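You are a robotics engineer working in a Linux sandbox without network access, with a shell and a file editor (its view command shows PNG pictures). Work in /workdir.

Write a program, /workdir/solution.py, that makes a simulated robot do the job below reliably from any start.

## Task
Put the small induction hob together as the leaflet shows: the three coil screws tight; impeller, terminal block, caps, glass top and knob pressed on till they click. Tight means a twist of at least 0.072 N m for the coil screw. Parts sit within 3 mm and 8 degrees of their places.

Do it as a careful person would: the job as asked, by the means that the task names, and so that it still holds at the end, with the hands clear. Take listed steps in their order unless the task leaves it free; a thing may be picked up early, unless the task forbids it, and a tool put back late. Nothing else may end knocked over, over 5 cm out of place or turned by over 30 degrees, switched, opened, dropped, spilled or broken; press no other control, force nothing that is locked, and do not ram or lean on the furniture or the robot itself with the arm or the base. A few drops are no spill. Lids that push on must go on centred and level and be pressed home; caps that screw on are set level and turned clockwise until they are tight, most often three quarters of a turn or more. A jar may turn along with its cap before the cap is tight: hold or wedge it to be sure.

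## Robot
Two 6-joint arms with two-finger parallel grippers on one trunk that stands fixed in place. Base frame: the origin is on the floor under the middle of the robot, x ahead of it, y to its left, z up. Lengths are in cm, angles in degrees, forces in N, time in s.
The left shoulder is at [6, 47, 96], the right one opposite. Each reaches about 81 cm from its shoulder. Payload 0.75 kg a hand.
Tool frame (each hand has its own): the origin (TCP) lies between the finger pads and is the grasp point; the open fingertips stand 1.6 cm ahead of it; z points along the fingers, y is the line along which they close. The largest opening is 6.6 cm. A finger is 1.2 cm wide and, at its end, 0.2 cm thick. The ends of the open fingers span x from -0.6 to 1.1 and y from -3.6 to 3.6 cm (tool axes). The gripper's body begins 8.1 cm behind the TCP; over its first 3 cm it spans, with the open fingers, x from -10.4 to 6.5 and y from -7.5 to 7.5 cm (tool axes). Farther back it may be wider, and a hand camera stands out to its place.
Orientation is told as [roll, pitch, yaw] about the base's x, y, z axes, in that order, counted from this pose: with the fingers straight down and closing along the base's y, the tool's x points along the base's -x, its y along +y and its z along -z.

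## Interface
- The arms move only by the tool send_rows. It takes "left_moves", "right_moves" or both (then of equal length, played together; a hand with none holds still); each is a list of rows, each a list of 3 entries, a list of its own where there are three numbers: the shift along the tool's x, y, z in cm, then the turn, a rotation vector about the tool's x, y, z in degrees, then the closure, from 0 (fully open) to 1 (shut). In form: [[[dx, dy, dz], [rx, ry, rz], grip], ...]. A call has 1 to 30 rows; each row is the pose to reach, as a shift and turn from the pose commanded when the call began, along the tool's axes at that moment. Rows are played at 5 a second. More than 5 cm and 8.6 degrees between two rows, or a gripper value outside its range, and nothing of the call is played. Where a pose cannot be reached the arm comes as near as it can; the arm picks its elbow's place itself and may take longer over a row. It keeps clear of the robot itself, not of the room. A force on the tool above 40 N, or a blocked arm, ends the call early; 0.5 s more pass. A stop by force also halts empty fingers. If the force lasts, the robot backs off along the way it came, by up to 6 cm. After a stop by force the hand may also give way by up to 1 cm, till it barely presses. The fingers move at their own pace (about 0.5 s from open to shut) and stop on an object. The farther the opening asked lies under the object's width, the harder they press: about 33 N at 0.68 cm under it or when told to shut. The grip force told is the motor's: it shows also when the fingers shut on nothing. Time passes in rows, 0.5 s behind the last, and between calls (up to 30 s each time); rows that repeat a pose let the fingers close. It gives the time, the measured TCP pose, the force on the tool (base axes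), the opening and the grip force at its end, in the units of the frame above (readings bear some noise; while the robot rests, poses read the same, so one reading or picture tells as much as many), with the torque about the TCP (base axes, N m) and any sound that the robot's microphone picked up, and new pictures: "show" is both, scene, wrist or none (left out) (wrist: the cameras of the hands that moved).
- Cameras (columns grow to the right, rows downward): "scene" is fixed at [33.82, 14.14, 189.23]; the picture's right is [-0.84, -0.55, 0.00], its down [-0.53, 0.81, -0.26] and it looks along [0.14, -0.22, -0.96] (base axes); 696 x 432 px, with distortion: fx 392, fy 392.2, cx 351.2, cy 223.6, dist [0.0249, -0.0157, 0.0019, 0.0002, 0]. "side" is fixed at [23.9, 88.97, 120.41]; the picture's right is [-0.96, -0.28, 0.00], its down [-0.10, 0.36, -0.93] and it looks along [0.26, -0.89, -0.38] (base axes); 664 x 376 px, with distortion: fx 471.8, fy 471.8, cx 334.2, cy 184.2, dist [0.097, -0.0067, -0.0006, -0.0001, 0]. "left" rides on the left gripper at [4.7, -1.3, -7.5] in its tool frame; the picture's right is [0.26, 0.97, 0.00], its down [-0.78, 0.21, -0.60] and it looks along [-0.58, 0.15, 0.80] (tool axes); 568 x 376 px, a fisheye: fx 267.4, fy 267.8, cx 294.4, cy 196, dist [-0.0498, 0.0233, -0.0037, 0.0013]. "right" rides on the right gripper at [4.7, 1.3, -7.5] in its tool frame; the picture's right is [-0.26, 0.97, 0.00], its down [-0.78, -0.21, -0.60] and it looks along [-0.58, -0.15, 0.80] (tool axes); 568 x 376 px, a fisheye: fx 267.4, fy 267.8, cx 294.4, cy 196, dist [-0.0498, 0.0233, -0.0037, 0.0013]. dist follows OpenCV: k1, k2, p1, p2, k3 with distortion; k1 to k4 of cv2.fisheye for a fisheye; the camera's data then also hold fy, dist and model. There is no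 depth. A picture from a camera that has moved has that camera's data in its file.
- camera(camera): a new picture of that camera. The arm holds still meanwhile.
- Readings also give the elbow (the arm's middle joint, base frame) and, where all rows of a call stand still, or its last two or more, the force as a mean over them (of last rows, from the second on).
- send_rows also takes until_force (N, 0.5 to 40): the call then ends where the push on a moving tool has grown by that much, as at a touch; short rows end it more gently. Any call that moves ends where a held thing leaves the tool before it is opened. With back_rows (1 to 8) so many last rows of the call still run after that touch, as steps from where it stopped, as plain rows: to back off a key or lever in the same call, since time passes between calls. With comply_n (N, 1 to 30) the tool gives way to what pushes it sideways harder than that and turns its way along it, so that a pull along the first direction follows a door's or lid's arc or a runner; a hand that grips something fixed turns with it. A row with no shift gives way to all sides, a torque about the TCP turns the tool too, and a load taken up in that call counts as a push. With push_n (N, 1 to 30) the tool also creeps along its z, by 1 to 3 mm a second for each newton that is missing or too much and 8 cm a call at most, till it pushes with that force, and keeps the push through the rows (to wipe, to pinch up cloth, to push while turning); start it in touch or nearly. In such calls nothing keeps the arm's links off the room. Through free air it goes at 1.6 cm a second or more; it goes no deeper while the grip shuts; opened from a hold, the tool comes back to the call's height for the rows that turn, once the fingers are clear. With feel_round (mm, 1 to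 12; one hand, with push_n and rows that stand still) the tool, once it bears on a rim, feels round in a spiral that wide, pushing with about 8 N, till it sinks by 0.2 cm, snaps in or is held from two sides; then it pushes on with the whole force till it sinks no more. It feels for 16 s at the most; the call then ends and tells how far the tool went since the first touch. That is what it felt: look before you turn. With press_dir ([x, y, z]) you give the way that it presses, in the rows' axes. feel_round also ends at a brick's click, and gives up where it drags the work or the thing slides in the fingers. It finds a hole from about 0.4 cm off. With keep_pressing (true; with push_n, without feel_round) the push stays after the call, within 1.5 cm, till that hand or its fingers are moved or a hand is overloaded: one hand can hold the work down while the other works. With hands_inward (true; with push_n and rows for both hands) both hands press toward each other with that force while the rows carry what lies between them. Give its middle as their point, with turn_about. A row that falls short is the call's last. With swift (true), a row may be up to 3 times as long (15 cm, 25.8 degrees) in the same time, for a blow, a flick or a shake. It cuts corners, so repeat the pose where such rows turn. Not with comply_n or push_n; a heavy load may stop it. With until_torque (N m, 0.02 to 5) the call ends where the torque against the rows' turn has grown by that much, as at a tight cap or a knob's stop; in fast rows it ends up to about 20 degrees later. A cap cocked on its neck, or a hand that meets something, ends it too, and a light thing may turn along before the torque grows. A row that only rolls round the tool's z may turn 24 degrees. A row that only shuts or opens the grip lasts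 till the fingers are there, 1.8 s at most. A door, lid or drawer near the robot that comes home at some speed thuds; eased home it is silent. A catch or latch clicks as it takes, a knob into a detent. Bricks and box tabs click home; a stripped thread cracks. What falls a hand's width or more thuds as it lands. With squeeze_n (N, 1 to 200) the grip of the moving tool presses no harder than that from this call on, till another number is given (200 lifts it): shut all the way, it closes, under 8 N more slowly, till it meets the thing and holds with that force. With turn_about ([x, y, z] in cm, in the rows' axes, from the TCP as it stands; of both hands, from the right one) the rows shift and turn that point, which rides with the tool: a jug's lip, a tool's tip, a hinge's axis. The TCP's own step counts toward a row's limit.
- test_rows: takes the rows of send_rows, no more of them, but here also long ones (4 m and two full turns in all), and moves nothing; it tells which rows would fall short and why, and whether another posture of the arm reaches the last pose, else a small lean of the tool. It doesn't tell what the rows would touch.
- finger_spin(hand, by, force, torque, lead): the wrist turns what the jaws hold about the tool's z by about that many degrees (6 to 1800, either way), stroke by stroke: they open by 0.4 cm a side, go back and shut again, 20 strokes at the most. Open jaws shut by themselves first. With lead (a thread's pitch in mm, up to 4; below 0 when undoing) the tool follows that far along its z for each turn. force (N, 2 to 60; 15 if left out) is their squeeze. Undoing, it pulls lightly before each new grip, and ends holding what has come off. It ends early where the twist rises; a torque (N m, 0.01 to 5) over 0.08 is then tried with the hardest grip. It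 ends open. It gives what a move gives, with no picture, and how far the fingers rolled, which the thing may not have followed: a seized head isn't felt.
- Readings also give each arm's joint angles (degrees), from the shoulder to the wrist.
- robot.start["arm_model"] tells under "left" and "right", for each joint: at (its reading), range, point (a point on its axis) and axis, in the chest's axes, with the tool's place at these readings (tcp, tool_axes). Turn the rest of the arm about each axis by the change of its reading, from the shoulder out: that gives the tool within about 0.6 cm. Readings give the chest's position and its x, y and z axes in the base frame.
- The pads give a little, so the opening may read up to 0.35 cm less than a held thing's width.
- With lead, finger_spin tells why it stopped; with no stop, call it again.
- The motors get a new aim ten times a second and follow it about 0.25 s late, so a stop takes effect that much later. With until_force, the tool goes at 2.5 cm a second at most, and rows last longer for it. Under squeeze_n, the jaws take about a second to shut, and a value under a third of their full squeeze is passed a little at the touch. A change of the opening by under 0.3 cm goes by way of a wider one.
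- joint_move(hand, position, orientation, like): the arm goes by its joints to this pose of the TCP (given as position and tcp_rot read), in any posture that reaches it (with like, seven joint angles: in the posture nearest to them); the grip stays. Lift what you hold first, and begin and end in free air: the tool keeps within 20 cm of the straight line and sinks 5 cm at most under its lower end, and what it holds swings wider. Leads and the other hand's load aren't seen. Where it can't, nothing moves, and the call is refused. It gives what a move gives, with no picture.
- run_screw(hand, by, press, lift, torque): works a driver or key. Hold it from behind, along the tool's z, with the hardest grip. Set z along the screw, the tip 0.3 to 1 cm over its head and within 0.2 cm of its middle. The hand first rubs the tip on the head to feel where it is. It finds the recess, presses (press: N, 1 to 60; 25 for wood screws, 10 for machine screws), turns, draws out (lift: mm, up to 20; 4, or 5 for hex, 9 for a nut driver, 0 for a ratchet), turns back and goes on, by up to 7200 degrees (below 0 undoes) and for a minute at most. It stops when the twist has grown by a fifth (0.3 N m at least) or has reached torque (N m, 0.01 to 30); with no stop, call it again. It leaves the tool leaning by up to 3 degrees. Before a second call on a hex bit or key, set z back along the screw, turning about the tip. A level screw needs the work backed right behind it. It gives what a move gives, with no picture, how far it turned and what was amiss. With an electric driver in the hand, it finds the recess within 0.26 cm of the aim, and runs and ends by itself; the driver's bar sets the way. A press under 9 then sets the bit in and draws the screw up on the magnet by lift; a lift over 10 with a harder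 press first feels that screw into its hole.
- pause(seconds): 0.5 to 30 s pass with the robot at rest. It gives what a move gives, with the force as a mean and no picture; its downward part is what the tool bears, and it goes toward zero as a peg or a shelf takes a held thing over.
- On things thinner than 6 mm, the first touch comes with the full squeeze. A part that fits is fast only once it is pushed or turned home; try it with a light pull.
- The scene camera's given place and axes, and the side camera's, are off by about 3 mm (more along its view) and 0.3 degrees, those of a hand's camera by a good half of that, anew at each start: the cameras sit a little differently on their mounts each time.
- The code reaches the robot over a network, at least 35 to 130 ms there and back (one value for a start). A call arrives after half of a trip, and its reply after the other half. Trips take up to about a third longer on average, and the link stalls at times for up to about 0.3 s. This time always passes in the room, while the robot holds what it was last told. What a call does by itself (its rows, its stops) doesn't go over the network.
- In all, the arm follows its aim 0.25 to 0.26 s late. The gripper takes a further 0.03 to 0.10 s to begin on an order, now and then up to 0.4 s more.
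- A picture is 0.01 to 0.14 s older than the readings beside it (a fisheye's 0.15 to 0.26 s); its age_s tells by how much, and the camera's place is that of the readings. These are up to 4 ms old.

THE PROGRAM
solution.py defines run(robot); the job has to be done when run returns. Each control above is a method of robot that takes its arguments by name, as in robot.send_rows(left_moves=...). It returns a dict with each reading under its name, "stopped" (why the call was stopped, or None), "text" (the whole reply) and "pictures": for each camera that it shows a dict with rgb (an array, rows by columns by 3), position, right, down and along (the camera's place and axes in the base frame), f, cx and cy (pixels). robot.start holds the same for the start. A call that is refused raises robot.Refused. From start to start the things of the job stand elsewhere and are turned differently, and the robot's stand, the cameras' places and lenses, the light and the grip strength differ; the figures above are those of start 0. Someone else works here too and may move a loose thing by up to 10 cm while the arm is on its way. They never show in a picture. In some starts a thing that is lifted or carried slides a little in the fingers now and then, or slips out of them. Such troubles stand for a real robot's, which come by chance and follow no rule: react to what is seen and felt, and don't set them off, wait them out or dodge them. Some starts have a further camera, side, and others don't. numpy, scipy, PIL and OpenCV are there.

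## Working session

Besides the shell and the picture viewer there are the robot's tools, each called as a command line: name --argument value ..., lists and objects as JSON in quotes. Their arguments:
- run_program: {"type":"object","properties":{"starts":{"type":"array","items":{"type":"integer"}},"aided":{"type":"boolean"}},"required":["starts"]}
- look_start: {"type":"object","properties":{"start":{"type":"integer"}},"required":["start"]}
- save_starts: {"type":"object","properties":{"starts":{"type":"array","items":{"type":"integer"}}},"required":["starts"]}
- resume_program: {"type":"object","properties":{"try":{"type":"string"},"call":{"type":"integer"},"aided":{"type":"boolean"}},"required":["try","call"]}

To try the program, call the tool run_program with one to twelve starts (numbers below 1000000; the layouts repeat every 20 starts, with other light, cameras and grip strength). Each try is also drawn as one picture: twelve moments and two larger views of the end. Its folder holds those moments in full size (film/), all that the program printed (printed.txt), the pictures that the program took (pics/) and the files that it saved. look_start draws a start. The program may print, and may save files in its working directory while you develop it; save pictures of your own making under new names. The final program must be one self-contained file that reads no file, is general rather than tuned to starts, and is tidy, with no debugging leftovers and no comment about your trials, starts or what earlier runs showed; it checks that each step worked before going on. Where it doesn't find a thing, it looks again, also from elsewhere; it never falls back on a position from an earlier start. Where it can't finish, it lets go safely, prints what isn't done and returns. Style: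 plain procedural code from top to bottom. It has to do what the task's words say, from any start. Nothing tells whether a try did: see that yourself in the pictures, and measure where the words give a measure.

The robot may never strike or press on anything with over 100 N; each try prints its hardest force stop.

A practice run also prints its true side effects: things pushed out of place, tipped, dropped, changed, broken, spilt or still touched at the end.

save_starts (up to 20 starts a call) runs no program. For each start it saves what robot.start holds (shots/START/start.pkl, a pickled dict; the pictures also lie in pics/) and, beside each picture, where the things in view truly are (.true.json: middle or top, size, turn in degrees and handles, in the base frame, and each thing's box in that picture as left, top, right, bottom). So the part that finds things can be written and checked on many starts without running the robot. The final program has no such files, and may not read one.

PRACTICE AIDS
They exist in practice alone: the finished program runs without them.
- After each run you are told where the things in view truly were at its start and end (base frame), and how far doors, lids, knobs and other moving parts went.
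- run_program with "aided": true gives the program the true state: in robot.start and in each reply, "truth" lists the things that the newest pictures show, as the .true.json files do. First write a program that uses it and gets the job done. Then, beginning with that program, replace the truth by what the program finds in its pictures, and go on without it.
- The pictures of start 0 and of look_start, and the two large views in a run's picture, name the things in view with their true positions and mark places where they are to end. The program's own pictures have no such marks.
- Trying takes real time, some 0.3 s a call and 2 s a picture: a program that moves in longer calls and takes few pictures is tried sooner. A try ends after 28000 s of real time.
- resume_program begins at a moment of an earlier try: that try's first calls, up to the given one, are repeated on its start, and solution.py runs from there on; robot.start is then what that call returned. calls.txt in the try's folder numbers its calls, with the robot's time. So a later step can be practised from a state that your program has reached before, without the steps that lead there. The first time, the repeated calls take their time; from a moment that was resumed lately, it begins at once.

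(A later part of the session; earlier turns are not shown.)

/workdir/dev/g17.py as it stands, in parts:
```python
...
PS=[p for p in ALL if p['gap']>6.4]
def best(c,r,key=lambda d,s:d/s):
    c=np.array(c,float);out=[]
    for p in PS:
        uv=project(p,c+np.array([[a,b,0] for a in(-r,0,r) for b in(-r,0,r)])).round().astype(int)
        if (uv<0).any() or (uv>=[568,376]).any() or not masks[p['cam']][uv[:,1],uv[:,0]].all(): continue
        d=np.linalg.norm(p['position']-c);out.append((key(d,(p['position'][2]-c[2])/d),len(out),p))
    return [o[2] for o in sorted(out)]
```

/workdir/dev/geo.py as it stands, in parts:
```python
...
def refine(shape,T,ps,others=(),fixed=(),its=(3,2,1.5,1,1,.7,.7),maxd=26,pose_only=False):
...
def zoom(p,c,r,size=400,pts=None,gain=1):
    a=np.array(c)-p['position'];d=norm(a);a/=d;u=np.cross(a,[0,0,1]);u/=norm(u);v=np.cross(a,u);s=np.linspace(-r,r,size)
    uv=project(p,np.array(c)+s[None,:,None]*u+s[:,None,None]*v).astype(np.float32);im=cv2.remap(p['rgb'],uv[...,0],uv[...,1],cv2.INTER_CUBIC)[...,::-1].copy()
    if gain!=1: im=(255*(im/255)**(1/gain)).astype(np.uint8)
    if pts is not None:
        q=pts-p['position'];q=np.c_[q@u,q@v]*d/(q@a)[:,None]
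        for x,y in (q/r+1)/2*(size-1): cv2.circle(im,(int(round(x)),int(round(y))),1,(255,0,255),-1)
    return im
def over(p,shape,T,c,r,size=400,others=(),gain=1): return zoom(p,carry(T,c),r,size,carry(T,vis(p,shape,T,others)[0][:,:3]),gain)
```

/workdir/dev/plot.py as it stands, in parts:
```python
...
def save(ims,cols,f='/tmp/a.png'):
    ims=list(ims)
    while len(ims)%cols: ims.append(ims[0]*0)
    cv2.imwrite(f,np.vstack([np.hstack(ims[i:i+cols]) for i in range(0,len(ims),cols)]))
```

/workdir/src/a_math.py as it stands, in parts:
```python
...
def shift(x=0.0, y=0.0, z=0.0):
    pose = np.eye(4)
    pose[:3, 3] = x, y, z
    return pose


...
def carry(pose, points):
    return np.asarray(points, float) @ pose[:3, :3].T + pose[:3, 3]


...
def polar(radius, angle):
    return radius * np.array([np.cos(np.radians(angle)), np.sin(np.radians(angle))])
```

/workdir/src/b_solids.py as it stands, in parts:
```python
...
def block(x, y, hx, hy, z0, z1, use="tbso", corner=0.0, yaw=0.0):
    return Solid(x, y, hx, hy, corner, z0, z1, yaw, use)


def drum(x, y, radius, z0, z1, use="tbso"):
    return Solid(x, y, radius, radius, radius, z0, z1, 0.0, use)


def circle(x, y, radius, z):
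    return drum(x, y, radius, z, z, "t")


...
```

```bash
cd /workdir && cat dev/x1.py dev/kin.py dev/cam.py
```

```text
import numpy as np
from scipy.spatial.transform import Rotation as Rot
R0=np.diag([-1.,1,-1])
SH={'left':np.array([6,47,96.]),'right':np.array([6,-47,96.])};SG={'left':-1,'right':1}
def rotm(rpy): return Rot.from_euler('xyz',rpy,degrees=True).as_matrix()@R0
def rv(v): return Rot.from_rotvec(np.radians(v)).as_matrix()
def Rz(a): c,s=np.cos(np.radians(a)),np.sin(np.radians(a));return np.array([[c,-s,0],[s,c,0],[0,0,1]])
def Ry(a): c,s=np.cos(np.radians(a)),np.sin(np.radians(a));return np.array([[c,0,s],[0,1,0],[-s,0,c]])
def joints(h,d):
    q=np.array(d[h+'_joint angles'])[[0,1,3,4,5,6]];return q*[SG[h],1,1,SG[h],1,SG[h]]
def fk(h,q,full=False):
    R=Rz(q[0])@Ry(q[1]);e=SH[h]+R@[5.955,0,30];R=R@Ry(q[2]);w=e+R@[0,0,30];R=R@Rz(q[3])@Ry(q[4])@Rz(q[5])
    return (w+R[:,2]*19.97,R)+((e,w) if full else ())
def ik(h,p,R):
    w=p-19.97*R[:,2]-SH[h];a=np.hypot(5.955,30);o=np.degrees(np.arctan2(5.955,30));D=np.linalg.norm(w)
    b=np.arccos(np.clip((D*D-a*a-900)/(60*a),-1,1))
    q0=np.degrees(np.arctan2(w[1],w[0]));q1=np.degrees(np.arctan2(np.hypot(*w[:2]),w[2])-np.arctan2(30*np.sin(b),a+30*np.cos(b)))-o;q2=np.degrees(b)+o
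    M=(Rz(q0)@Ry(q1+q2)).T@R
    return np.array([q0,q1,q2,*np.degrees([np.arctan2(M[1,2],M[0,2]),np.arccos(M[2,2]),np.arctan2(M[2,1],-M[2,0])])])
import pickle,time
np.set_printoptions(suppress=True,linewidth=200)
LOG=[];CMD={};GR={'left':0,'right':0};S={}
def note(r,tag=''):
    if 'time' in r: S['last']=r
    d={k:v for k,v in {**S['last'],**r}.items() if k!='pictures'}
    d['pictures']={c:dict(p) for c,p in (r.get('pictures') or {}).items()}
    d['tag']=tag;d['cmd']={h:(p.copy(),R.copy()) for h,(p,R) in CMD.items()}
    LOG.append(d);return r
def read(h): r=S['last'];return np.array(r[h+'_position']),rotm(r[h+'_tcp_rot'])
def begin(robot):
    S['robot']=robot;S['last']=robot.start
    for h in SH: CMD[h]=read(h)
    note(robot.start,'start')
def finish(): pickle.dump(LOG,open('log.pkl','wb'))
def extra(r): return ' | '.join(l for l in r['text'].split('\n') if not any(l.startswith(k) for k in ('time','left_','right_','chest','left joints allow','right joints allow')))
def say(h,r,tag):
    p,R=read(h)
    print(len(LOG)-1,tag,h[0],'t',r['time'],'cmd',CMD[h][0].round(2),'err',(p-CMD[h][0]).round(2),'dq',(ik(h,*CMD[h])-ik(h,p,R)).round(1),'F',r[h+'_ft_force'],'gap',r[h+'_finger_gap'],r[h+'_gripper_force'],r['stopped'] or '',extra(r))
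def split(h,p,R):
    z=R[:,2];ax=np.cross([0,0,-1],z);lean=ax/(np.linalg.norm(ax)+1e-12)*np.degrees(np.arccos(np.clip(-z[2],-1,1)))
    M=rv(lean).T@R@R0;w=p-19.97*z;az=np.degrees(np.arctan2(*(w-SH[h])[1::-1]))
    return np.r_[w,lean,az+(np.degrees(np.arctan2(M[1,0],M[0,0]))-az+180)%360-180]
def join(v): R=rv(v[3:6])@Rz(v[6])@R0;return v[:3]+19.97*R[:,2],R
def rows(h,poses,g=None):
    p0,Ra=CMD[h];return [[list(Ra.T@(p-p0)),list(np.degrees(Rot.from_matrix(Ra.T@R).as_rotvec())),GR[h]] for p,R in poses]
def play(h,poses,show='none',tag='',**kw):
    for i in range(0,len(poses),20):
        ps=poses[i:i+20]
        r=S['robot'].send_rows(**{h+'_moves':rows(h,ps)},show=show if i+20>=len(poses) else 'none',**kw)
        CMD[h]=ps[-1];note(r,tag)
        if S.get('v',1): say(h,r,tag)
        if r['stopped']: CMD[h]=read(h);break
    return r
def go(h,p=None,R=None,g=None,step=3.,hold=0,**kw):
    p=CMD[h][0] if p is None else np.array(p,float);R=CMD[h][1] if R is None else R
    if g is not None: GR[h]=g
    a=split(h,*CMD[h]);b=split(h,p,R)
    n=max(1,int(np.ceil(max(np.linalg.norm(p-CMD[h][0])/step,np.linalg.norm((b-a)[3:])/7))))
    return play(h,[join(a+(b-a)*min(i,n)/n) for i in range(1,n+1+hold)],**kw)
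def tool(h,p,tilt,spin=0,yaw=None):
    d=np.array(p)-SH[h];az=np.degrees(np.arctan2(d[1],d[0]))
    if yaw is not None: spin=yaw-az
    return rv([0,0,az])@rv([0,-tilt,0])@rv([0,0,spin])@R0
def reach(h,p,R): return np.linalg.norm(np.array(p)-20*R[:,2]-SH[h])
def mintilt(h,p,lim=59):
    for t in range(0,100):
        if reach(h,p,tool(h,p,t))<lim: return t
def snap(c,tag=''): return note(S['robot'].camera(camera=c),tag)
def sync(h,p,R):
    r=S['robot'].joint_move(hand=h,position=list(map(float,p)),orientation=list(Rot.from_matrix(R@R0).as_euler('xyz',degrees=True)))
    CMD[h]=(np.array(p,float),R);note(r,'sync')
    if S.get('v',1): say(h,r,'sync')
import numpy as np
from scipy.spatial.transform import Rotation as Rot
R0=np.diag([-1.,1,-1])
SH={'left':np.array([6,47,96.]),'right':np.array([6,-47,96.])};SG={'left':-1,'right':1}
def rotm(rpy): return Rot.from_euler('xyz',rpy,degrees=True).as_matrix()@R0
def rv(v): return Rot.from_rotvec(np.radians(v)).as_matrix()
def Rz(a): c,s=np.cos(np.radians(a)),np.sin(np.radians(a));return np.array([[c,-s,0],[s,c,0],[0,0,1]])
def Ry(a): c,s=np.cos(np.radians(a)),np.sin(np.radians(a));return np.array([[c,0,s],[0,1,0],[-s,0,c]])
def joints(h,d):
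    q=np.array(d[h+'_joint angles'])[[0,1,3,4,5,6]];return q*[SG[h],1,1,SG[h],1,SG[h]]
def fk(h,q,full=False):
    R=Rz(q[0])@Ry(q[1]);e=SH[h]+R@[5.955,0,30];R=R@Ry(q[2]);w=e+R@[0,0,30];R=R@Rz(q[3])@Ry(q[4])@Rz(q[5])
    return (w+R[:,2]*19.97,R)+((e,w) if full else ())
def ik(h,p,R):
    w=p-19.97*R[:,2]-SH[h];a=np.hypot(5.955,30);o=np.degrees(np.arctan2(5.955,30));D=np.linalg.norm(w)
    b=np.arccos(np.clip((D*D-a*a-900)/(60*a),-1,1))
    q0=np.degrees(np.arctan2(w[1],w[0]));q1=np.degrees(np.arctan2(np.hypot(*w[:2]),w[2])-np.arctan2(30*np.sin(b),a+30*np.cos(b)))-o;q2=np.degrees(b)+o
    M=(Rz(q0)@Ry(q1+q2)).T@R
    return np.array([q0,q1,q2,*np.degrees([np.arctan2(M[1,2],M[0,2]),np.arccos(M[2,2]),np.arctan2(M[2,1],-M[2,0])])])
import numpy as np, cv2, json, pickle
def camR(p): return np.array([p['right'],p['down'],p['along']],float).T
def Kof(p): return np.array([[p['f'],0,p['cx']],[0,p.get('fy',p['f']),p['cy']],[0,0,1.]])
def project(p,X):
    X=np.asarray(X,float); sh=X.shape[:-1]
    c=(X.reshape(-1,3)-np.array(p['position']))@camR(p)
    d=np.array(p['dist'])
    if p['model']=='fisheye':
        r=np.hypot(c[:,0],c[:,1])+1e-12; t=np.arctan2(r,c[:,2])
        td=t*(1+d[0]*t**2+d[1]*t**4+d[2]*t**6+d[3]*t**8)
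        x=c[:,0]/r*td;y=c[:,1]/r*td
    else:
        a=c[:,0]/c[:,2];b=c[:,1]/c[:,2];r2=a*a+b*b
        k=1+d[0]*r2+d[1]*r2**2+d[4]*r2**3
        x=a*k+2*d[2]*a*b+d[3]*(r2+2*a*a);y=b*k+d[2]*(r2+2*b*b)+2*d[3]*a*b
    return np.stack([p['f']*x+p['cx'],p['fy']*y+p['cy']],-1).reshape(sh+(2,))
def rays(p,uv):
    uv=np.asarray(uv,float); sh=uv.shape[:-1]; uv=uv.reshape(-1,2)
    d=np.array(p['dist'])
    if p['model']=='fisheye':
        x=(uv[:,0]-p['cx'])/p['f'];y=(uv[:,1]-p['cy'])/p['fy'];td=np.hypot(x,y)+1e-12;t=td.copy()
        for _ in range(8):
            t-=(t*(1+d[0]*t**2+d[1]*t**4+d[2]*t**6+d[3]*t**8)-td)/(1+3*d[0]*t**2+5*d[1]*t**4+7*d[2]*t**6+9*d[3]*t**8)
        c=np.stack([x/td*np.sin(t),y/td*np.sin(t),np.cos(t)],-1)
    else:
        n=cv2.undistortPoints(uv[:,None],Kof(p),d)[:,0]; c=np.c_[n,np.ones(len(n))]; c/=np.linalg.norm(c,axis=1)[:,None]
    return (c@camR(p).T).reshape(sh+(3,))
def onz(p,uv,z):
    r=rays(p,uv);o=np.array(p['position']);return o+r*((z-o[2])/r[...,2])[...,None]
def tri(obs):
    A=np.zeros((3,3));b=np.zeros(3)
    for p,uv in obs:
        r=rays(p,uv);M=np.eye(3)-np.outer(r,r);A+=M;b+=M@np.array(p['position'])
    return np.linalg.solve(A,b)
def load(path):
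    p=json.load(open(path[:-4]+'.json'));p['rgb']=cv2.imread(path)[...,::-1].copy();return p
```

```bash
cd /workdir && cat src/a_math.py src/b_solids.py dev/geo.py dev/g17.py
```

```text
import itertools
from collections import namedtuple

import cv2
import numpy as np
from scipy.spatial.transform import Rotation

# ----------------------------------------------------------------------------
# Poses (4 x 4 matrices; centimetres and degrees throughout)
# ----------------------------------------------------------------------------

inv = np.linalg.inv
norm = np.linalg.norm


def shift(x=0.0, y=0.0, z=0.0):
    pose = np.eye(4)
    pose[:3, 3] = x, y, z
    return pose


def turn(x=0.0, y=0.0, z=0.0):
    """Rotation by a rotation vector."""
    pose = np.eye(4)
    pose[:3, :3] = cv2.Rodrigues(np.radians([x, y, z]))[0]
    return pose


def nudge(six):
    """Pose from a shift and a rotation vector."""
    pose = turn(*six[3:])
    pose[:3, 3] = six[:3]
    return pose


def six_of(pose):
    """Shift and rotation vector of a pose."""
    return np.r_[pose[:3, 3], Rotation.from_matrix(pose[:3, :3]).as_rotvec(degrees=True)]


def carry(pose, points):
    return np.asarray(points, float) @ pose[:3, :3].T + pose[:3, 3]


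def wrap(angle, period=360.0):
    return (angle + period / 2) % period - period / 2


def bearing(vector):
    return np.degrees(np.arctan2(vector[1], vector[0]))


def yaw_of(pose):
    return np.degrees(np.arctan2(pose[1, 0] - pose[0, 1], pose[0, 0] + pose[1, 1]))


def tilt_of(pose):
    return np.degrees(np.arccos(np.clip(pose[2, 2], -1, 1)))


def polar(radius, angle):
    return radius * np.array([np.cos(np.radians(angle)), np.sin(np.radians(angle))])


# ----------------------------------------------------------------------------
# Shapes: upright prisms with rounded corners
# ----------------------------------------------------------------------------

# use: which edges show (t top, b bottom, s sides) and whether it hides what is behind it (o)
Solid = namedtuple("Solid", "x y hx hy corner z0 z1 yaw use")


def block(x, y, hx, hy, z0, z1, use="tbso", corner=0.0, yaw=0.0):
    return Solid(x, y, hx, hy, corner, z0, z1, yaw, use)


def drum(x, y, radius, z0, z1, use="tbso"):
    return Solid(x, y, radius, radius, radius, z0, z1, 0.0, use)


def circle(x, y, radius, z):
    return drum(x, y, radius, z, z, "t")


OUTLINES = {}


def outline(solid):
    """Points round a solid's plan, in order, and their outward normals."""
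    if solid not in OUTLINES:
        step = np.clip((solid.hx + solid.hy) / 18, 0.07, 0.6)
        points, normals = [], []
        for side in range(4):
            out, along = polar(1, 90 * side), polar(1, 90 * side + 90)
            depth, half = (solid.hy, solid.hx) if side % 2 else (solid.hx, solid.hy)
            flat = half - solid.corner
            count = int(round(2 * flat / step))
            for i in range(count):
                points.append(out * depth + along * flat * ((2 * i + 1) / count - 1))
                normals.append(out)
            count = int(round(solid.corner * np.pi / 2 / step))
            for i in range(count):
                normals.append(polar(1, 90 * (side + (i + 0.5) / count)))
                points.append(out * (depth - solid.corner) + along * flat + normals[-1] * solid.corner)
        spin = turn(z=solid.yaw)[:2, :2]
        OUTLINES[solid] = np.array(points) @ spin.T + (solid.x, solid.y), np.array(normals) @ spin.T
    return OUTLINES[solid]


def edges_of(shape, eye):
    """Edges that face the eye, as rows of point, tangent and edge number."""
    rows = []
    for number, solid in enumerate(shape):
        if solid.use == "o":
            continue
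        points, normals = outline(solid)
        facing = ((eye[:2] - points) * normals).sum(1) > 0
        ends = (("t", solid.z1, eye[2] > solid.z1), ("b", solid.z0, eye[2] < solid.z0))
        for level, (letter, z, whole) in enumerate(ends):
            if letter in solid.use:
                ones = np.ones(len(points))
                ring = np.c_[points, z * ones, -normals[:, 1], normals[:, 0], 0 * ones, (3 * number + level) * ones]
                rows.append(ring[facing | whole])
        if "s" in solid.use:
            heights = np.arange(solid.z0 + 0.07, solid.z1 - 0.03, 0.1)
            for x, y in flanks(solid, eye):
                rows.append(np.array([[x, y, z, 0, 0, 1, 3 * number + 2] for z in heights]).reshape(-1, 7))
    return np.vstack(rows)


def flanks(solid, eye):
    """The two places where the line of sight grazes a solid's plan."""
    spin = turn(z=solid.yaw)[:2, :2]
    local = (eye[:2] - (solid.x, solid.y)) @ spin
    inner = np.array([solid.hx, solid.hy]) - solid.corner
    if norm(np.maximum(abs(local) - inner, 0)) < solid.corner + 0.2:
        return []
    centres = inner * np.array([[1, 1], [1, -1], [-1, 1], [-1, -1]])
    middle = bearing(-local)
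    angles = wrap(bearing((centres - local).T) - middle)
    spread = np.degrees(np.arcsin(solid.corner / norm(centres - local, axis=1)))
    places = []
    for sign in (1, -1):
        i = np.argmax(sign * angles + spread)
        places.append(centres[i] + polar(solid.corner, middle + angles[i] + sign * (spread[i] + 90)))
    return np.array(places) @ spin.T + (solid.x, solid.y)


def hidden_by(shape, points, eye, grow):
    """Which of the points the shape, grown by a margin, hides from the eye."""
    hidden = np.zeros(len(points), bool)
    for solid in shape:
        if "o" not in solid.use:
            continue
        to_solid = turn(z=-solid.yaw) @ shift(-solid.x, -solid.y, -(solid.z0 + solid.z1) / 2)
        start = carry(to_solid, points)
        way = carry(to_solid, eye) - start + 1e-9
        half = np.maximum(np.array([solid.hx, solid.hy, (solid.z1 - solid.z0) / 2]) + grow, 0.01)
        if solid.corner < solid.hx:
            half[:2] -= 0.3 * solid.corner
        a, b = (-half - start) / way, (half - start) / way
        enter, leave = np.minimum(a, b).max(1), np.maximum(a, b).min(1)
        if solid.corner == solid.hx == solid.hy:
            length = (way[:, :2] ** 2).sum(1)
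            middle = -(start[:, :2] * way[:, :2]).sum(1) / length
            chord = np.sqrt(np.maximum(middle ** 2 - ((start[:, :2] ** 2).sum(1) - half[0] ** 2) / length, 0))
            enter, leave = np.maximum(enter, middle - chord), np.minimum(leave, middle + chord)
        hidden |= np.maximum(enter, 0) < np.minimum(leave, 1)
    return hidden


# refine solids' dimensions on calibrated pictures
import sys;sys.path.insert(0,'/workdir/dev')
from cam import *;from plot import save
exec(open('/workdir/src/a_math.py').read());exec(open('/workdir/src/b_solids.py').read())
def grads(p):
    if 'g' not in p:
        im=cv2.GaussianBlur(np.log(p['rgb'].astype(np.float32)+40),(0,0),.6)
        p['g']=cv2.Scharr(im,-1,1,0)/32,cv2.Scharr(im,-1,0,1)/32
    return p['g']
def vis(p,shape,T,others=()):
    eye=carry(inv(T),p['position']);E=edges_of(shape,eye);E=E[~hidden_by(shape,E[:,:3],eye,-.03)]
    W=carry(T,E[:,:3]);uv=project(p,W);ok=((uv>4)&(uv<np.array(p['rgb'].shape[1::-1])-5)).all(1)
    ok[ok]=p['free'][uv[ok,1].astype(int),uv[ok,0].astype(int)]
    for s,U in others: ok&=~hidden_by(s,carry(inv(U),W),carry(inv(U),p['position']),.1)
    return E[ok],uv[ok]
def refine(shape,T,ps,others=(),fixed=(),its=(3,2,1.5,1,1,.7,.7),maxd=26,pose_only=False):
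    shape=list(shape)
    for sg in its:
        n=6*len(shape)+3;H=np.zeros((n,n));b=np.zeros(n);cnt=np.zeros((3*len(shape),2))
        for p in ps:
            E,uv=vis(p,shape,T,others);k=norm(carry(T,E[:,:3])-p['position'],axis=1)<maxd;E=E[k];uv=uv[k]
            if len(E)<5: continue
            D=np.stack([(project(p,carry(T,E[:,:3]+np.eye(3)[j]*1e-3))-uv)*1e3 for j in range(3)],-1)
            t=np.einsum('nij,nj->ni',D,E[:,3:6]);t/=norm(t,axis=1)[:,None];nn=t[:,::-1]*[1,-1];J=np.einsum('ni,nij->nj',nn,D)
            s=np.arange(-8,8.1,.5);xy=(uv[:,None]+s[None,:,None]*nn[:,None]).astype(np.float32)
            gx,gy=[cv2.remap(g,xy[...,0],xy[...,1],cv2.INTER_CUBIC) for g in grads(p)]
            gn=((gx*nn[:,None,:1]+gy*nn[:,None,1:])**2).sum(-1);gt=((gx*t[:,None,:1]+gy*t[:,None,1:])**2).sum(-1)
            a,c,d=gn[:,:-2],gn[:,1:-1],gn[:,2:];pk=(c>a)&(c>=d);pos=s[1:-1]+np.where(pk,.25*(a-d)/(a+d-2*c-1e-12),0)
            g=np.maximum(c-2*gt[:,1:-1],0);w=pk*g/(g+.03**2)*np.exp(-pos**2/2/sg**2);ws=w.sum(1);w*=np.sqrt(g);r=(w*pos).sum(1)/(w.sum(1)+1e-12);w=ws/(ws+.3)
            A=np.zeros((len(E),n));idx=E[:,6].astype(int);np.add.at(cnt,idx,np.c_[np.minimum(ws,1),np.ones(len(w))])
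            for i,so in enumerate(shape):
                k=idx//3==i;sp=turn(z=so.yaw)[:2,:2];loc=(E[k,:2]-(so.x,so.y))@sp/(so.hx,so.hy);Jl=J[k,:2]@sp*loc
                if so.hx==so.hy: Jl=np.c_[Jl.sum(1),0*Jl[:,0]]
                A[k,6*i:6*i+6]=np.c_[J[k,:2],Jl,J[k,2]*(idx[k]%3==1),J[k,2]*(idx[k]%3==0)]
            A[:,-3:]=np.c_[J[:,:2],(J[:,1]*E[:,0]-J[:,0]*E[:,1])*np.pi/180]
            H+=A.T@(A*w[:,None]);b+=A.T@(w*r)
        pr=np.r_[np.full(n-3,1e9 if pose_only else 150.),[1e-2]*2,1]
        for i,so in enumerate(shape):
            if i in fixed or so.x==so.y==0: pr[6*i:6*i+2]=1e9
        d=np.linalg.solve(H+np.diag(pr),b);T=T@shift(*d[-3:-1])@turn(z=d[-1])
        for i,so in enumerate(shape):
            e=d[6*i:6*i+6].round(4);hx=max(.03,so.hx+e[2]);hy=hx if so.hx==so.hy else max(.03,so.hy+e[3]);z1=so.z1+e[5]
            shape[i]=so._replace(x=so.x+e[0],y=so.y+e[1],hx=hx,hy=hy,corner=hx if so.corner==so.hx else so.corner,z0=z1 if so.z0==so.z1 else so.z0+e[4],z1=z1)
    print('pose',T[:3,3].round(2),round(yaw_of(T),2))
    if not pose_only:
      for i,so in enumerate(shape):
        if so.use!='o': print(f'  {i} xy {so.x:.2f} {so.y:.2f} h {so.hx:.2f} {so.hy:.2f} z {so.z0:.2f} {so.z1:.2f}',' '.join(f'{l}{c[0]/c[1]:.2f}' for l,c in zip('tbs',cnt[3*i:3*i+3]) if c[1]))
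    return shape,T
def zoom(p,c,r,size=400,pts=None,gain=1):
    a=np.array(c)-p['position'];d=norm(a);a/=d;u=np.cross(a,[0,0,1]);u/=norm(u);v=np.cross(a,u);s=np.linspace(-r,r,size)
    uv=project(p,np.array(c)+s[None,:,None]*u+s[:,None,None]*v).astype(np.float32);im=cv2.remap(p['rgb'],uv[...,0],uv[...,1],cv2.INTER_CUBIC)[...,::-1].copy()
    if gain!=1: im=(255*(im/255)**(1/gain)).astype(np.uint8)
    if pts is not None:
        q=pts-p['position'];q=np.c_[q@u,q@v]*d/(q@a)[:,None]
        for x,y in (q/r+1)/2*(size-1): cv2.circle(im,(int(round(x)),int(round(y))),1,(255,0,255),-1)
    return im
def over(p,shape,T,c,r,size=400,others=(),gain=1): return zoom(p,carry(T,c),r,size,carry(T,vis(p,shape,T,others)[0][:,:3]),gain)
import sys;sys.path.insert(0,'/workdir/dev')
from kba2 import *;from orth import plane;from plot import save
x=pickle.load(open('/workdir/dev/cal17.pkl','rb'));masks=pickle.load(open('/workdir/dev/masks.pkl','rb'))
ALL=[model(p,x[p['cam']]) for p in gather('003')+gather('004') if not(p['idx'][0]=='004' and p['idx'][1]>73) and not(p['idx'][0]=='003' and 28<=p['idx'][1]<=31)]
PS=[p for p in ALL if p['gap']>6.4]
def best(c,r,key=lambda d,s:d/s):
    c=np.array(c,float);out=[]
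    for p in PS:
        uv=project(p,c+np.array([[a,b,0] for a in(-r,0,r) for b in(-r,0,r)])).round().astype(int)
        if (uv<0).any() or (uv>=[568,376]).any() or not masks[p['cam']][uv[:,1],uv[:,0]].all(): continue
        d=np.linalg.norm(p['position']-c);out.append((key(d,(p['position'][2]-c[2])/d),len(out),p))
    return [o[2] for o in sorted(out)]
```

```bash
cd /workdir && cat /tmp/a.py; echo ------; cat dev/kba2.py dev/orth.py dev/mont.py dev/plot.py
```

```text
import sys;sys.path.insert(0,'/workdir/dev')
from g17 import *;from geo import *
for p in PS: p['free']=masks[p['cam']]
M={'fan':((69.8,-41.5),4.5,[block(0,0,3.5,3.5,0,.3,corner=.4),drum(0,0,3.3,.3,1.7,'tb'),circle(0,0,3.05,1.7),drum(0,0,1.1,.3,.7),drum(0,0,.15,.7,1.7,'s'),circle(2.95,2.95,.22,.3),circle(-2.95,-2.95,.22,.3)]),
'module':((49.8,-23.5),7,[block(0,0,3.6,6.5,0,.16,'to'),block(-.6,-1.1,2.2,1.7,.16,1.9),block(-1.6,-5.1,1.6,.6,.16,1.7),block(2.3,4.6,.6,1.5,.16,1.5),circle(2.8,-5.7,.26,.16),circle(-2.8,5.7,.26,.16),drum(-.4,3.1,1.25,.16,.7,'to')]),
'coil':((64.3,-25.5),9,[drum(0,0,6.6,0,.3,'to'),circle(0,0,2.2,.7),drum(0,0,1.4,.7,1.2),circle(0,0,.85,1.2)]+[block(*polar(7.7,a),1.2,.62,0,.3,'to',yaw=a) for a in(0,120,240)]+[circle(*polar(7.9,a),.25,.3) for a in(0,120,240)]+[block(*polar(4.4,a),2.2,.25,.7,.7,'t',yaw=a) for a in(0,60,120,180,240,300)]),
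'impeller':((60.3,-41.5),3.2,[drum(0,0,1.2,0,1.4,'to')]),
'terminal':((46.8,-34),2.3,[block(0,0,.8,1.8,0,1.2),block(0,0,.7,.5,1.2,1.7),circle(0,1.1,.26,1.2),circle(0,-1.1,.26,1.2)]),
'strip':((39.8,-1.5),9,[block(0,0,1.6,8.5,0,.16,'to'),block(0,-.5,.7,1.5,.16,1.2),block(0,-4.6,.6,.6,.16,.8),drum(0,-4.6,.3,.8,3.8,'tso'),drum(0,5.6,.3,.16,.7),drum(0,2.9,.3,.16,.7),circle(0,7.7,.26,.16),circle(0,-7.7,.26,.16)]),
'baffle':((46.8,-41.5),4,[block(0,0,.15,3,0,2.3,'tso'),block(0,0,.7,3.6,0,.8)]),
'spring':((52.8,-34.5),1.5,[drum(0,0,.55,0,1.7),circle(0,0,.4,1.7)]),
'holder':((52.8,-43.5),1.5,[drum(0,0,.8,0,1.5),circle(0,0,.4,1.5)]),
'sensor':((40.8,-32.5),2,[drum(0,0,.8,1,1.5),block(0,0,1.1,1.1,0,.9)]),
'knob':((40.8,-39),2.3,[drum(0,0,1.4,0,1.5)]),
'screw':((40.8,-21.5),1.5,[drum(0,0,.45,.9,1.3),block(0,0,.75,5.5,0,.6)]),
'cap':((39.8,19.4),1.3,[drum(0,0,.6,0,1.2)]),
}
ims=[]
for n,(c,r,sh) in M.items():
    print(n,end=' ');T=shift(c[0]-.1,c[1]+.25,75.2)
    ps=[p for p in PS if p['cam']==('left' if n=='cap' else 'right')]
    sh,T=refine(sh,T,ps)
    b=[p for p in best(T[:3,3],min(r,3),lambda d,s:d*(1+3*abs(s-.68))) if p['cam']==ps[0]['cam']]
    ims+=[over(b[0],sh,T,[0,0,.7],r,390)]
    if n in('screw','spring'): ims+=[zoom(b[1],carry(T,[0,0,.7]),r,390)]
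save(ims,5)
------
# kinematic bundle adjustment straight on grain matches; writes calibrated pictures
import sys;sys.path.insert(0,'/workdir/dev')
from ba import *;from kin import *
np.set_printoptions(suppress=True,linewidth=160)
NP=17
SIG=np.r_[.3,.3,.3,3,.5,3,.3,.3,[.1]*3,[.25]*3,[.25]*3]
def model(p,x):
    h=p['cam'];q0=p['raw'];t,R,q=p['t'],p['R'],p['q']
    a,A,e,w=fk(h,q,True);r=lambda v:np.hypot(*(v-SH[h])[:2])
    b,B=fk(h,q+x[:6]+np.array([0,x[6]*(r(w)+r(e))/70,x[7]*(r(w)-r(e))/30,0,0,0]));b=b+x[8:11]
    Rd=B@A.T;o=dict(p);o['position']=t+b-a+Rd@(q0['position']-t)+B@x[11:14];o['right'],o['down'],o['along']=(Rd@camR(q0)@rv(x[14:17])).T
    o['tcp']=(t+b-a,Rd@R);return o
def gather(run):
    L=pickle.load(open(glob.glob(f'/workdir/runs/{run}*')[0]+'/log.pkl','rb'))
    return [dict(p,cam=c,idx=(run,i),tag=d['tag'],raw={k:v for k,v in p.items() if k!='rgb'},t=np.array(d[c+'_position']),R=rotm(d[c+'_tcp_rot']),q=joints(c,d),gap=d[c+'_finger_gap']) for i,d in enumerate(L) for c,p in d['pictures'].items() if c in SH]
if __name__=='__main__':
    A=sum([gather(r) for r in sys.argv[2:]],[]);P0=[p for p in A if p['gap']>6.4 and p['tag'] in('sv','start') and not(p['idx'][0]=='003' and 28<=p['idx'][1]<=31)]
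    masks=pickle.load(open('/workdir/dev/masks.pkl','rb'));x={h:np.zeros(NP) for h in SH};off={'left':0,'right':NP}
    for a in [(.25,12,9,8,.6,False),(.2,12,5,10,.6,False),(.1,16,7,20,.55),(.08,14,3,18,.55)]:
        obs,X=match([model(p,x[p['cam']]) for p in P0],masks,*a);ci=obs[:,0].astype(int);pi=obs[:,1].astype(int)
        for it in range(8):
            r=np.zeros((len(obs),2));J=np.zeros((len(obs),2,NP+2));cols=np.zeros((len(obs),NP+2),int)
            for c,p in enumerate(P0):
                k=ci==c;h=p['cam']
                if not k.any(): continue
                m=model(p,x[h]);Y=X[pi[k]];u=project(m,Y);r[k]=obs[k,2:]-u
                for j in range(NP): J[k,:,j]=(project(model(p,x[h]+np.eye(NP)[j]*1e-4),Y)-u)/1e-4
                for j in range(2): J[k,:,NP+j]=(project(m,Y+np.eye(3)[j]*1e-4)-u)/1e-4
                cols[k,:NP]=off[h]+np.arange(NP);cols[k,NP:]=2*NP+2*pi[k,None]+np.arange(2)
            e=np.linalg.norm(r,axis=1);w=2/np.sqrt(1+(e/max(.5,1.5*np.median(e)))**2)
            M=sp.csr_matrix(((J*w[:,None,None]).ravel(),(np.repeat(np.arange(2*len(obs)),NP+2),np.repeat(cols[:,None],2,1).ravel())),shape=(2*len(obs),2*NP+2*len(X)))
            pw=np.r_[1/SIG,1/SIG,np.full(2*len(X),1e-3)]
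            d=spl.spsolve((M.T@M+sp.diags(pw**2)).tocsc(),M.T@(r*w[:,None]).ravel()-pw**2*np.r_[x['left'],x['right'],np.zeros(2*len(X))])
            x['left']+=d[:NP];x['right']+=d[NP:2*NP];X[:,:2]+=d[2*NP:].reshape(-1,2)
        print(len(e),np.median(e))
    for h in SH: print(h,x[h].round(3))
    print([(p['idx'][1],round(float(np.median(e[ci==c])),2)) for c,p in enumerate(P0) if (ci==c).sum()>5 and np.median(e[ci==c])>.5])
    pickle.dump(x,open(f'/workdir/dev/cal{sys.argv[1]}.pkl','wb'))
import sys;sys.path.insert(0,'/workdir/dev')
from cam import *
def plane(p,x0,x1,y0,y1,z,res,tick=1,T=None):
    xs=np.arange(x1,x0,-res);ys=np.arange(y1,y0,-res)
    G=np.stack(np.broadcast_arrays(xs[:,None],ys[None],z),-1)
    if T is not None: G=G@T[1].T+T[0]
    uv=project(p,G).astype(np.float32);im=cv2.remap(p['rgb'],uv[...,0],uv[...,1],cv2.INTER_CUBIC)[...,::-1].copy()
    o=im.copy()
    for x in np.arange(np.ceil(x0/tick)*tick,x1,tick):
        i=int(round((x1-x)/res));cv2.line(o,(0,i),(9999,i),(255,255,0),1)
    for y in np.arange(np.ceil(y0/tick)*tick,y1,tick):
        i=int(round((y1-y)/res));cv2.line(o,(i,0),(i,9999),(255,255,0),1)
    im=cv2.addWeighted(im,.85,o,.15,0)
    for x in np.arange(np.ceil(x0/tick)*tick,x1,tick): cv2.putText(im,f'{x:g}',(0,int((x1-x)/res)),0,.4,(0,255,255))
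    for y in np.arange(np.ceil(y0/tick)*tick,y1,tick): cv2.putText(im,f'{y:g}',(int((y1-y)/res),10),0,.4,(0,255,255))
    return im
import sys;sys.path.insert(0,'/workdir/dev')
from cam import *
import glob
run=glob.glob(f'/workdir/runs/{sys.argv[1]}*')[0];cols=int(sys.argv[2]);sc=float(sys.argv[3])
L=pickle.load(open(run+'/log.pkl','rb'))
ims=[]
for a in sys.argv[4:]:
    i=int(a)
    for c,p in L[i]['pictures'].items():
        im=p['rgb'][...,::-1]
        im=im[::-1,::-1] if p['model']=='fisheye' else cv2.resize(im,(568,376))
        im=cv2.resize(im,None,fx=sc,fy=sc,interpolation=cv2.INTER_CUBIC)
        cv2.putText(im,a,(5,25),0,.9,(0,255,255),2);ims.append(im)
while len(ims)%cols: ims.append(ims[0]*0)
cv2.imwrite('/tmp/a.png',np.vstack([np.hstack(ims[i:i+cols]) for i in range(0,len(ims),cols)]))
import cv2,numpy as np
COL=[(0,0,220),(0,150,0),(220,0,0),(0,150,220),(180,0,180),(150,150,0)]
def plot(series,w=620,h=380,title='',line=True):
    im=np.full((h,w,3),255,np.uint8);series=[(np.arange(len(s)),np.array(s)) if not isinstance(s,tuple) else s for s in series]
    X=np.concatenate([s[0] for s in series]);Y=np.concatenate([s[1] for s in series])
    fx=lambda x:int(45+(x-X.min())/(np.ptp(X)+1e-9)*(w-55));fy=lambda y:int(h-20-(y-Y.min())/(np.ptp(Y)+1e-9)*(h-40))
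    for y in np.linspace(Y.min(),Y.max(),6): cv2.line(im,(45,fy(y)),(w,fy(y)),(220,)*3);cv2.putText(im,f'{y:.2f}',(0,fy(y)),0,.4,(0,0,0))
    for x in np.linspace(X.min(),X.max(),6): cv2.putText(im,f'{x:.1f}',(fx(x)-25,h-4),0,.4,(0,0,0))
    for (x,y),c in zip(series,COL*9):
        p=[(fx(a),fy(b)) for a,b in zip(x,y)]
        if line: cv2.polylines(im,[np.array(p)],False,c,1,16)
        for q in p: cv2.circle(im,q,2,c,-1)
    cv2.putText(im,title,(60,14),0,.5,(0,0,0));return im
def save(ims,cols,f='/tmp/a.png'):
    ims=list(ims)
    while len(ims)%cols: ims.append(ims[0]*0)
    cv2.imwrite(f,np.vstack([np.hstack(ims[i:i+cols]) for i in range(0,len(ims),cols)]))
```

View /workdir/start0/pics/000_scene.png

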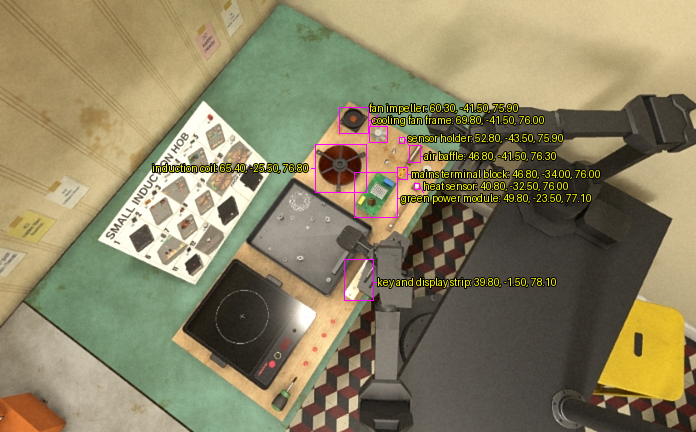

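View /workdir/start0/pics/000_side.png

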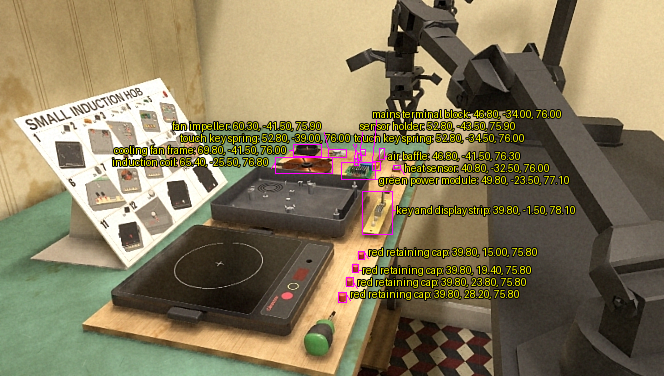

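```bash
cd /workdir && cat > /tmp/a.py <<'E'
import sys;sys.path.insert(0,'/workdir/dev')
from g17 import *;from geo import *
for p in PS: p['free']=masks[p['cam']]
M={
'module':((49.8,-23.5),7,[block(0,0,3.6,6.5,0,.16,'to'),block(-.6,-1.1,2.2,1.7,.16,1.9),block(-1.6,-5.1,1.6,.6,.16,1.7),block(2.3,4.6,.6,1.5,.16,1.5),circle(2.8,-5.7,.26,.16),circle(-2.8,5.7,.26,.16),drum(-.4,3.1,1.25,.16,.7,'to')]),
'coil':((64.3,-25.5),9,[drum(0,0,6.6,0,.3,'to'),circle(0,0,2.2,.7),drum(0,0,1.4,.7,1.2),circle(0,0,.85,1.2)]+[block(*polar(7.7,a),1.2,.62,0,.3,'to',yaw=a) for a in(0,120,240)]+[circle(*polar(7.9,a),.25,.3) for a in(0,120,240)]+[block(*polar(4.4,a),2.2,.25,.7,.7,'t',yaw=a) for a in(0,60,120,180,240,300)]),
'strip':((39.8,-1.5),9,[block(0,0,1.6,8.5,0,.16,'to'),block(0,-.5,.7,1.5,.16,1.2),block(0,-4.6,.6,.6,.16,.8),drum(0,-4.6,.3,.8,3.8,'tso'),drum(0,5.6,.3,.16,.7),drum(0,2.9,.3,.16,.7),circle(0,7.7,.26,.16),circle(0,-7.7,.26,.16)]),
}
ims=[]
for n,(c,r,sh) in M.items():
    print(n,end=' ');T=shift(c[0]-.1,c[1]+.25,76.2)
    ps=[p for p in PS if p['cam']=='right']
    sh,T=refine(sh,T,ps)
    b=[p for p in best(T[:3,3],min(r,4),lambda d,s:d*(1+3*abs(s-.75))) if p['cam']==ps[0]['cam']]
    ims+=[over(b[0],sh,T,[0,0,.7],r,640),zoom(b[1],carry(T,[0,0,.7]),r,640)]
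save(ims[::2]+ims[1::2],3)
E
python /tmp/a.py
```

```text
module pose [ 49.72 -23.28  76.2 ] 0.27
  0 xy 0.00 0.00 h 3.59 6.50 z 0.00 0.08 t0.82
  1 xy -0.53 -1.19 h 2.12 1.71 z 0.38 1.85 t0.57 b0.69 s0.55
  2 xy -1.43 -4.99 h 1.61 0.71 z 0.23 1.68 t0.78 b0.68 s0.58
  3 xy 2.38 4.40 h 0.61 1.40 z 0.22 1.55 t0.78 b0.70 s0.62
  4 xy 2.78 -5.70 h 0.23 0.23 z 0.12 0.12 t0.72
  5 xy -2.79 5.70 h 0.25 0.25 z 0.13 0.13 t0.74
  6 xy -0.43 2.99 h 1.28 1.28 z 0.16 0.88 t0.60
coil pose [ 64.21 -25.26  76.2 ] 0.13
  0 xy 0.00 0.00 h 6.70 6.70 z 0.00 0.49 t0.51
  1 xy 0.00 0.00 h 2.33 2.33 z 0.51 0.51 t0.46
  2 xy 0.00 0.00 h 1.52 1.52 z 1.18 1.19 t0.80 b0.89
  3 xy 0.00 0.00 h 0.83 0.83 z 1.09 1.09 
  4 xy 7.87 -0.00 h 1.03 0.68 z 0.00 0.34 t0.69
  5 xy -3.86 6.70 h 1.21 0.70 z 0.00 0.33 t0.58
  6 xy -3.83 -6.71 h 1.20 0.79 z 0.00 0.18 t0.55
  7 xy 8.01 0.02 h 0.24 0.24 z 0.40 0.40 t0.70
  8 xy -4.02 6.95 h 0.24 0.24 z 0.44 0.44 t0.69
  9 xy -3.97 -6.92 h 0.23 0.23 z 0.46 0.46 t0.67
  10 xy 4.44 0.02 h 2.24 0.27 z 0.81 0.81 t0.74
  11 xy 2.19 3.86 h 2.20 0.31 z 0.84 0.84 t0.79
  12 xy -2.26 3.91 h 2.31 0.28 z 0.86 0.86 t0.73
  13 xy -4.60 0.01 h 2.42 0.27 z 0.83 0.83 t0.66
  14 xy -2.23 -3.82 h 2.24 0.31 z 0.86 0.86 t0.79
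  15 xy 2.19 -3.82 h 2.25 0.27 z 0.85 0.85 t0.80
strip pose [39.63 -1.29 76.2 ] 0.25
  0 xy 0.00 0.00 h 1.64 8.55 z 0.00 0.10 t0.86
  1 xy -0.00 -0.62 h 0.71 1.44 z 0.04 1.40 t0.70 s0.61
  2 xy -0.02 -4.82 h 0.69 0.69 z 0.69 0.71 t0.70 b0.82
  3 xy 0.01 -4.83 h 0.26 0.26 z 0.80 3.78 t0.29 s0.56
  4 xy -0.03 5.68 h 0.30 0.30 z 0.05 0.90 t0.40 s0.31
  5 xy -0.03 3.04 h 0.29 0.29 z 0.04 0.89 t0.47 s0.31
  6 xy -0.01 7.69 h 0.25 0.25 z 0.16 0.16 t0.85
  7 xy -0.01 -7.72 h 0.20 0.20 z 0.14 0.14 t0.91
```

View /tmp/a.png

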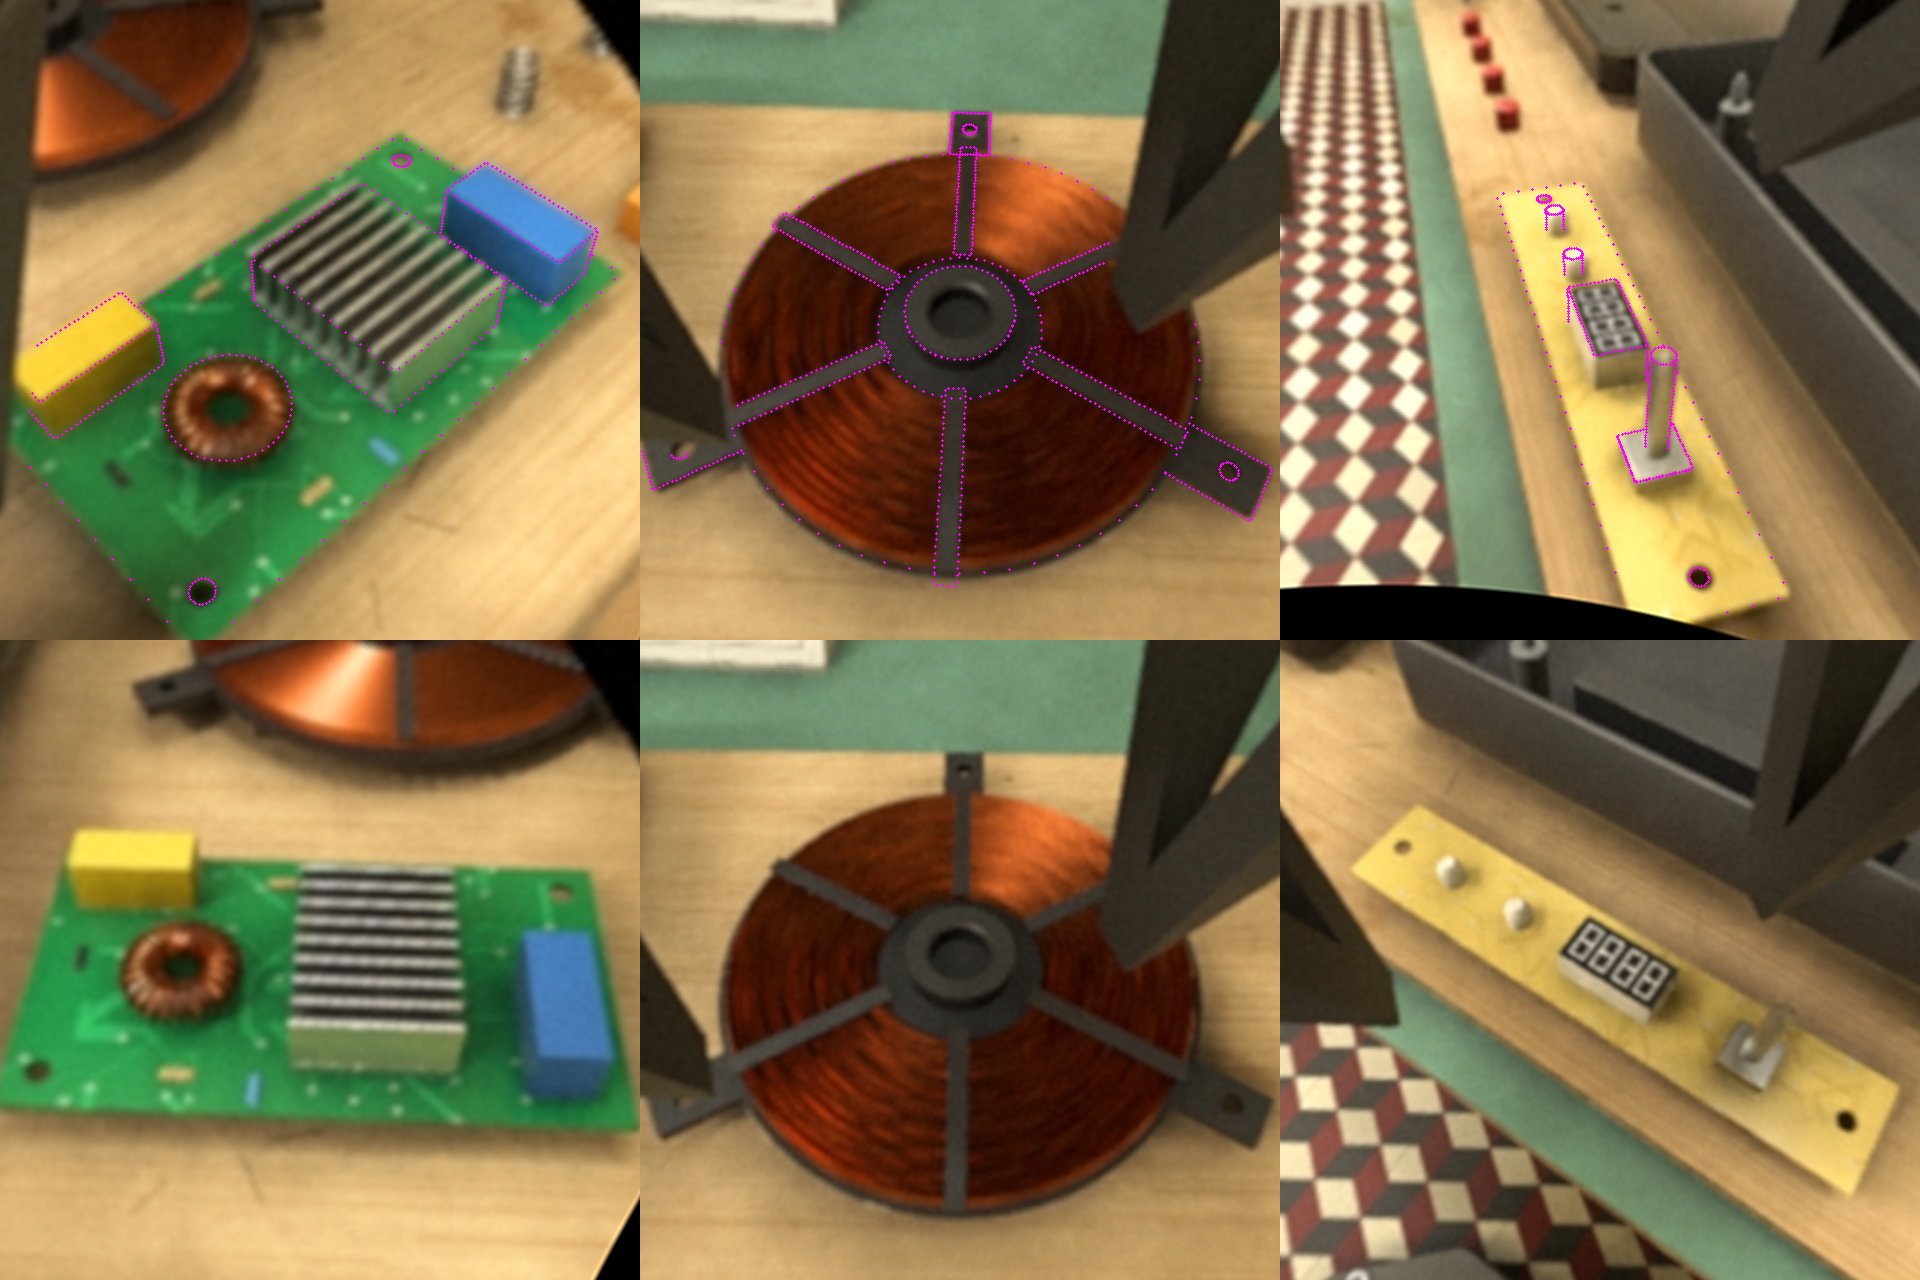

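```bash
cd /workdir && cat > /tmp/b.py <<'E'
import sys;sys.path.insert(0,'/workdir/dev')
from g17 import *;from geo import *
for p in PS: p['free']=masks[p['cam']]
T=shift(58.9,-1.25,75.2)
ims=[]
for c,r in [((11.4,6.6,1),3.5),((8.6,-8,1),5.5),((2.2,-8,1),5),((10.2,0,2),3),((-1.8,7,2),4),((-12,7.7,1.5),3.5),((-12,-7.7,1.5),3.5),((4.7,3.4,1),7)]:
    b=best(carry(T,c),min(r,2.5),lambda d,s:d*(1+2*abs(s-.72)))
    ims+=[zoom(b[0],carry(T,c),r,480,gain=1.4)]
    print(b[0]['idx'],b[0]['position'].round(1))
save(ims,4)
E
python /tmp/b.py
```

```text
('003', 60) [57.8 12.6 91.2]
('004', 17) [ 58.1 -12.4  88.8]
('004', 15) [ 50.2 -12.9  89.7]
('004', 17) [ 58.1 -12.4  88.8]
('004', 19) [48.  -2.2 88.3]
('003', 65) [42.9  2.5 93.7]
('003', 37) [ 35.8 -15.6  89.7]
('003', 61) [52.2  6.4 90.4]
```

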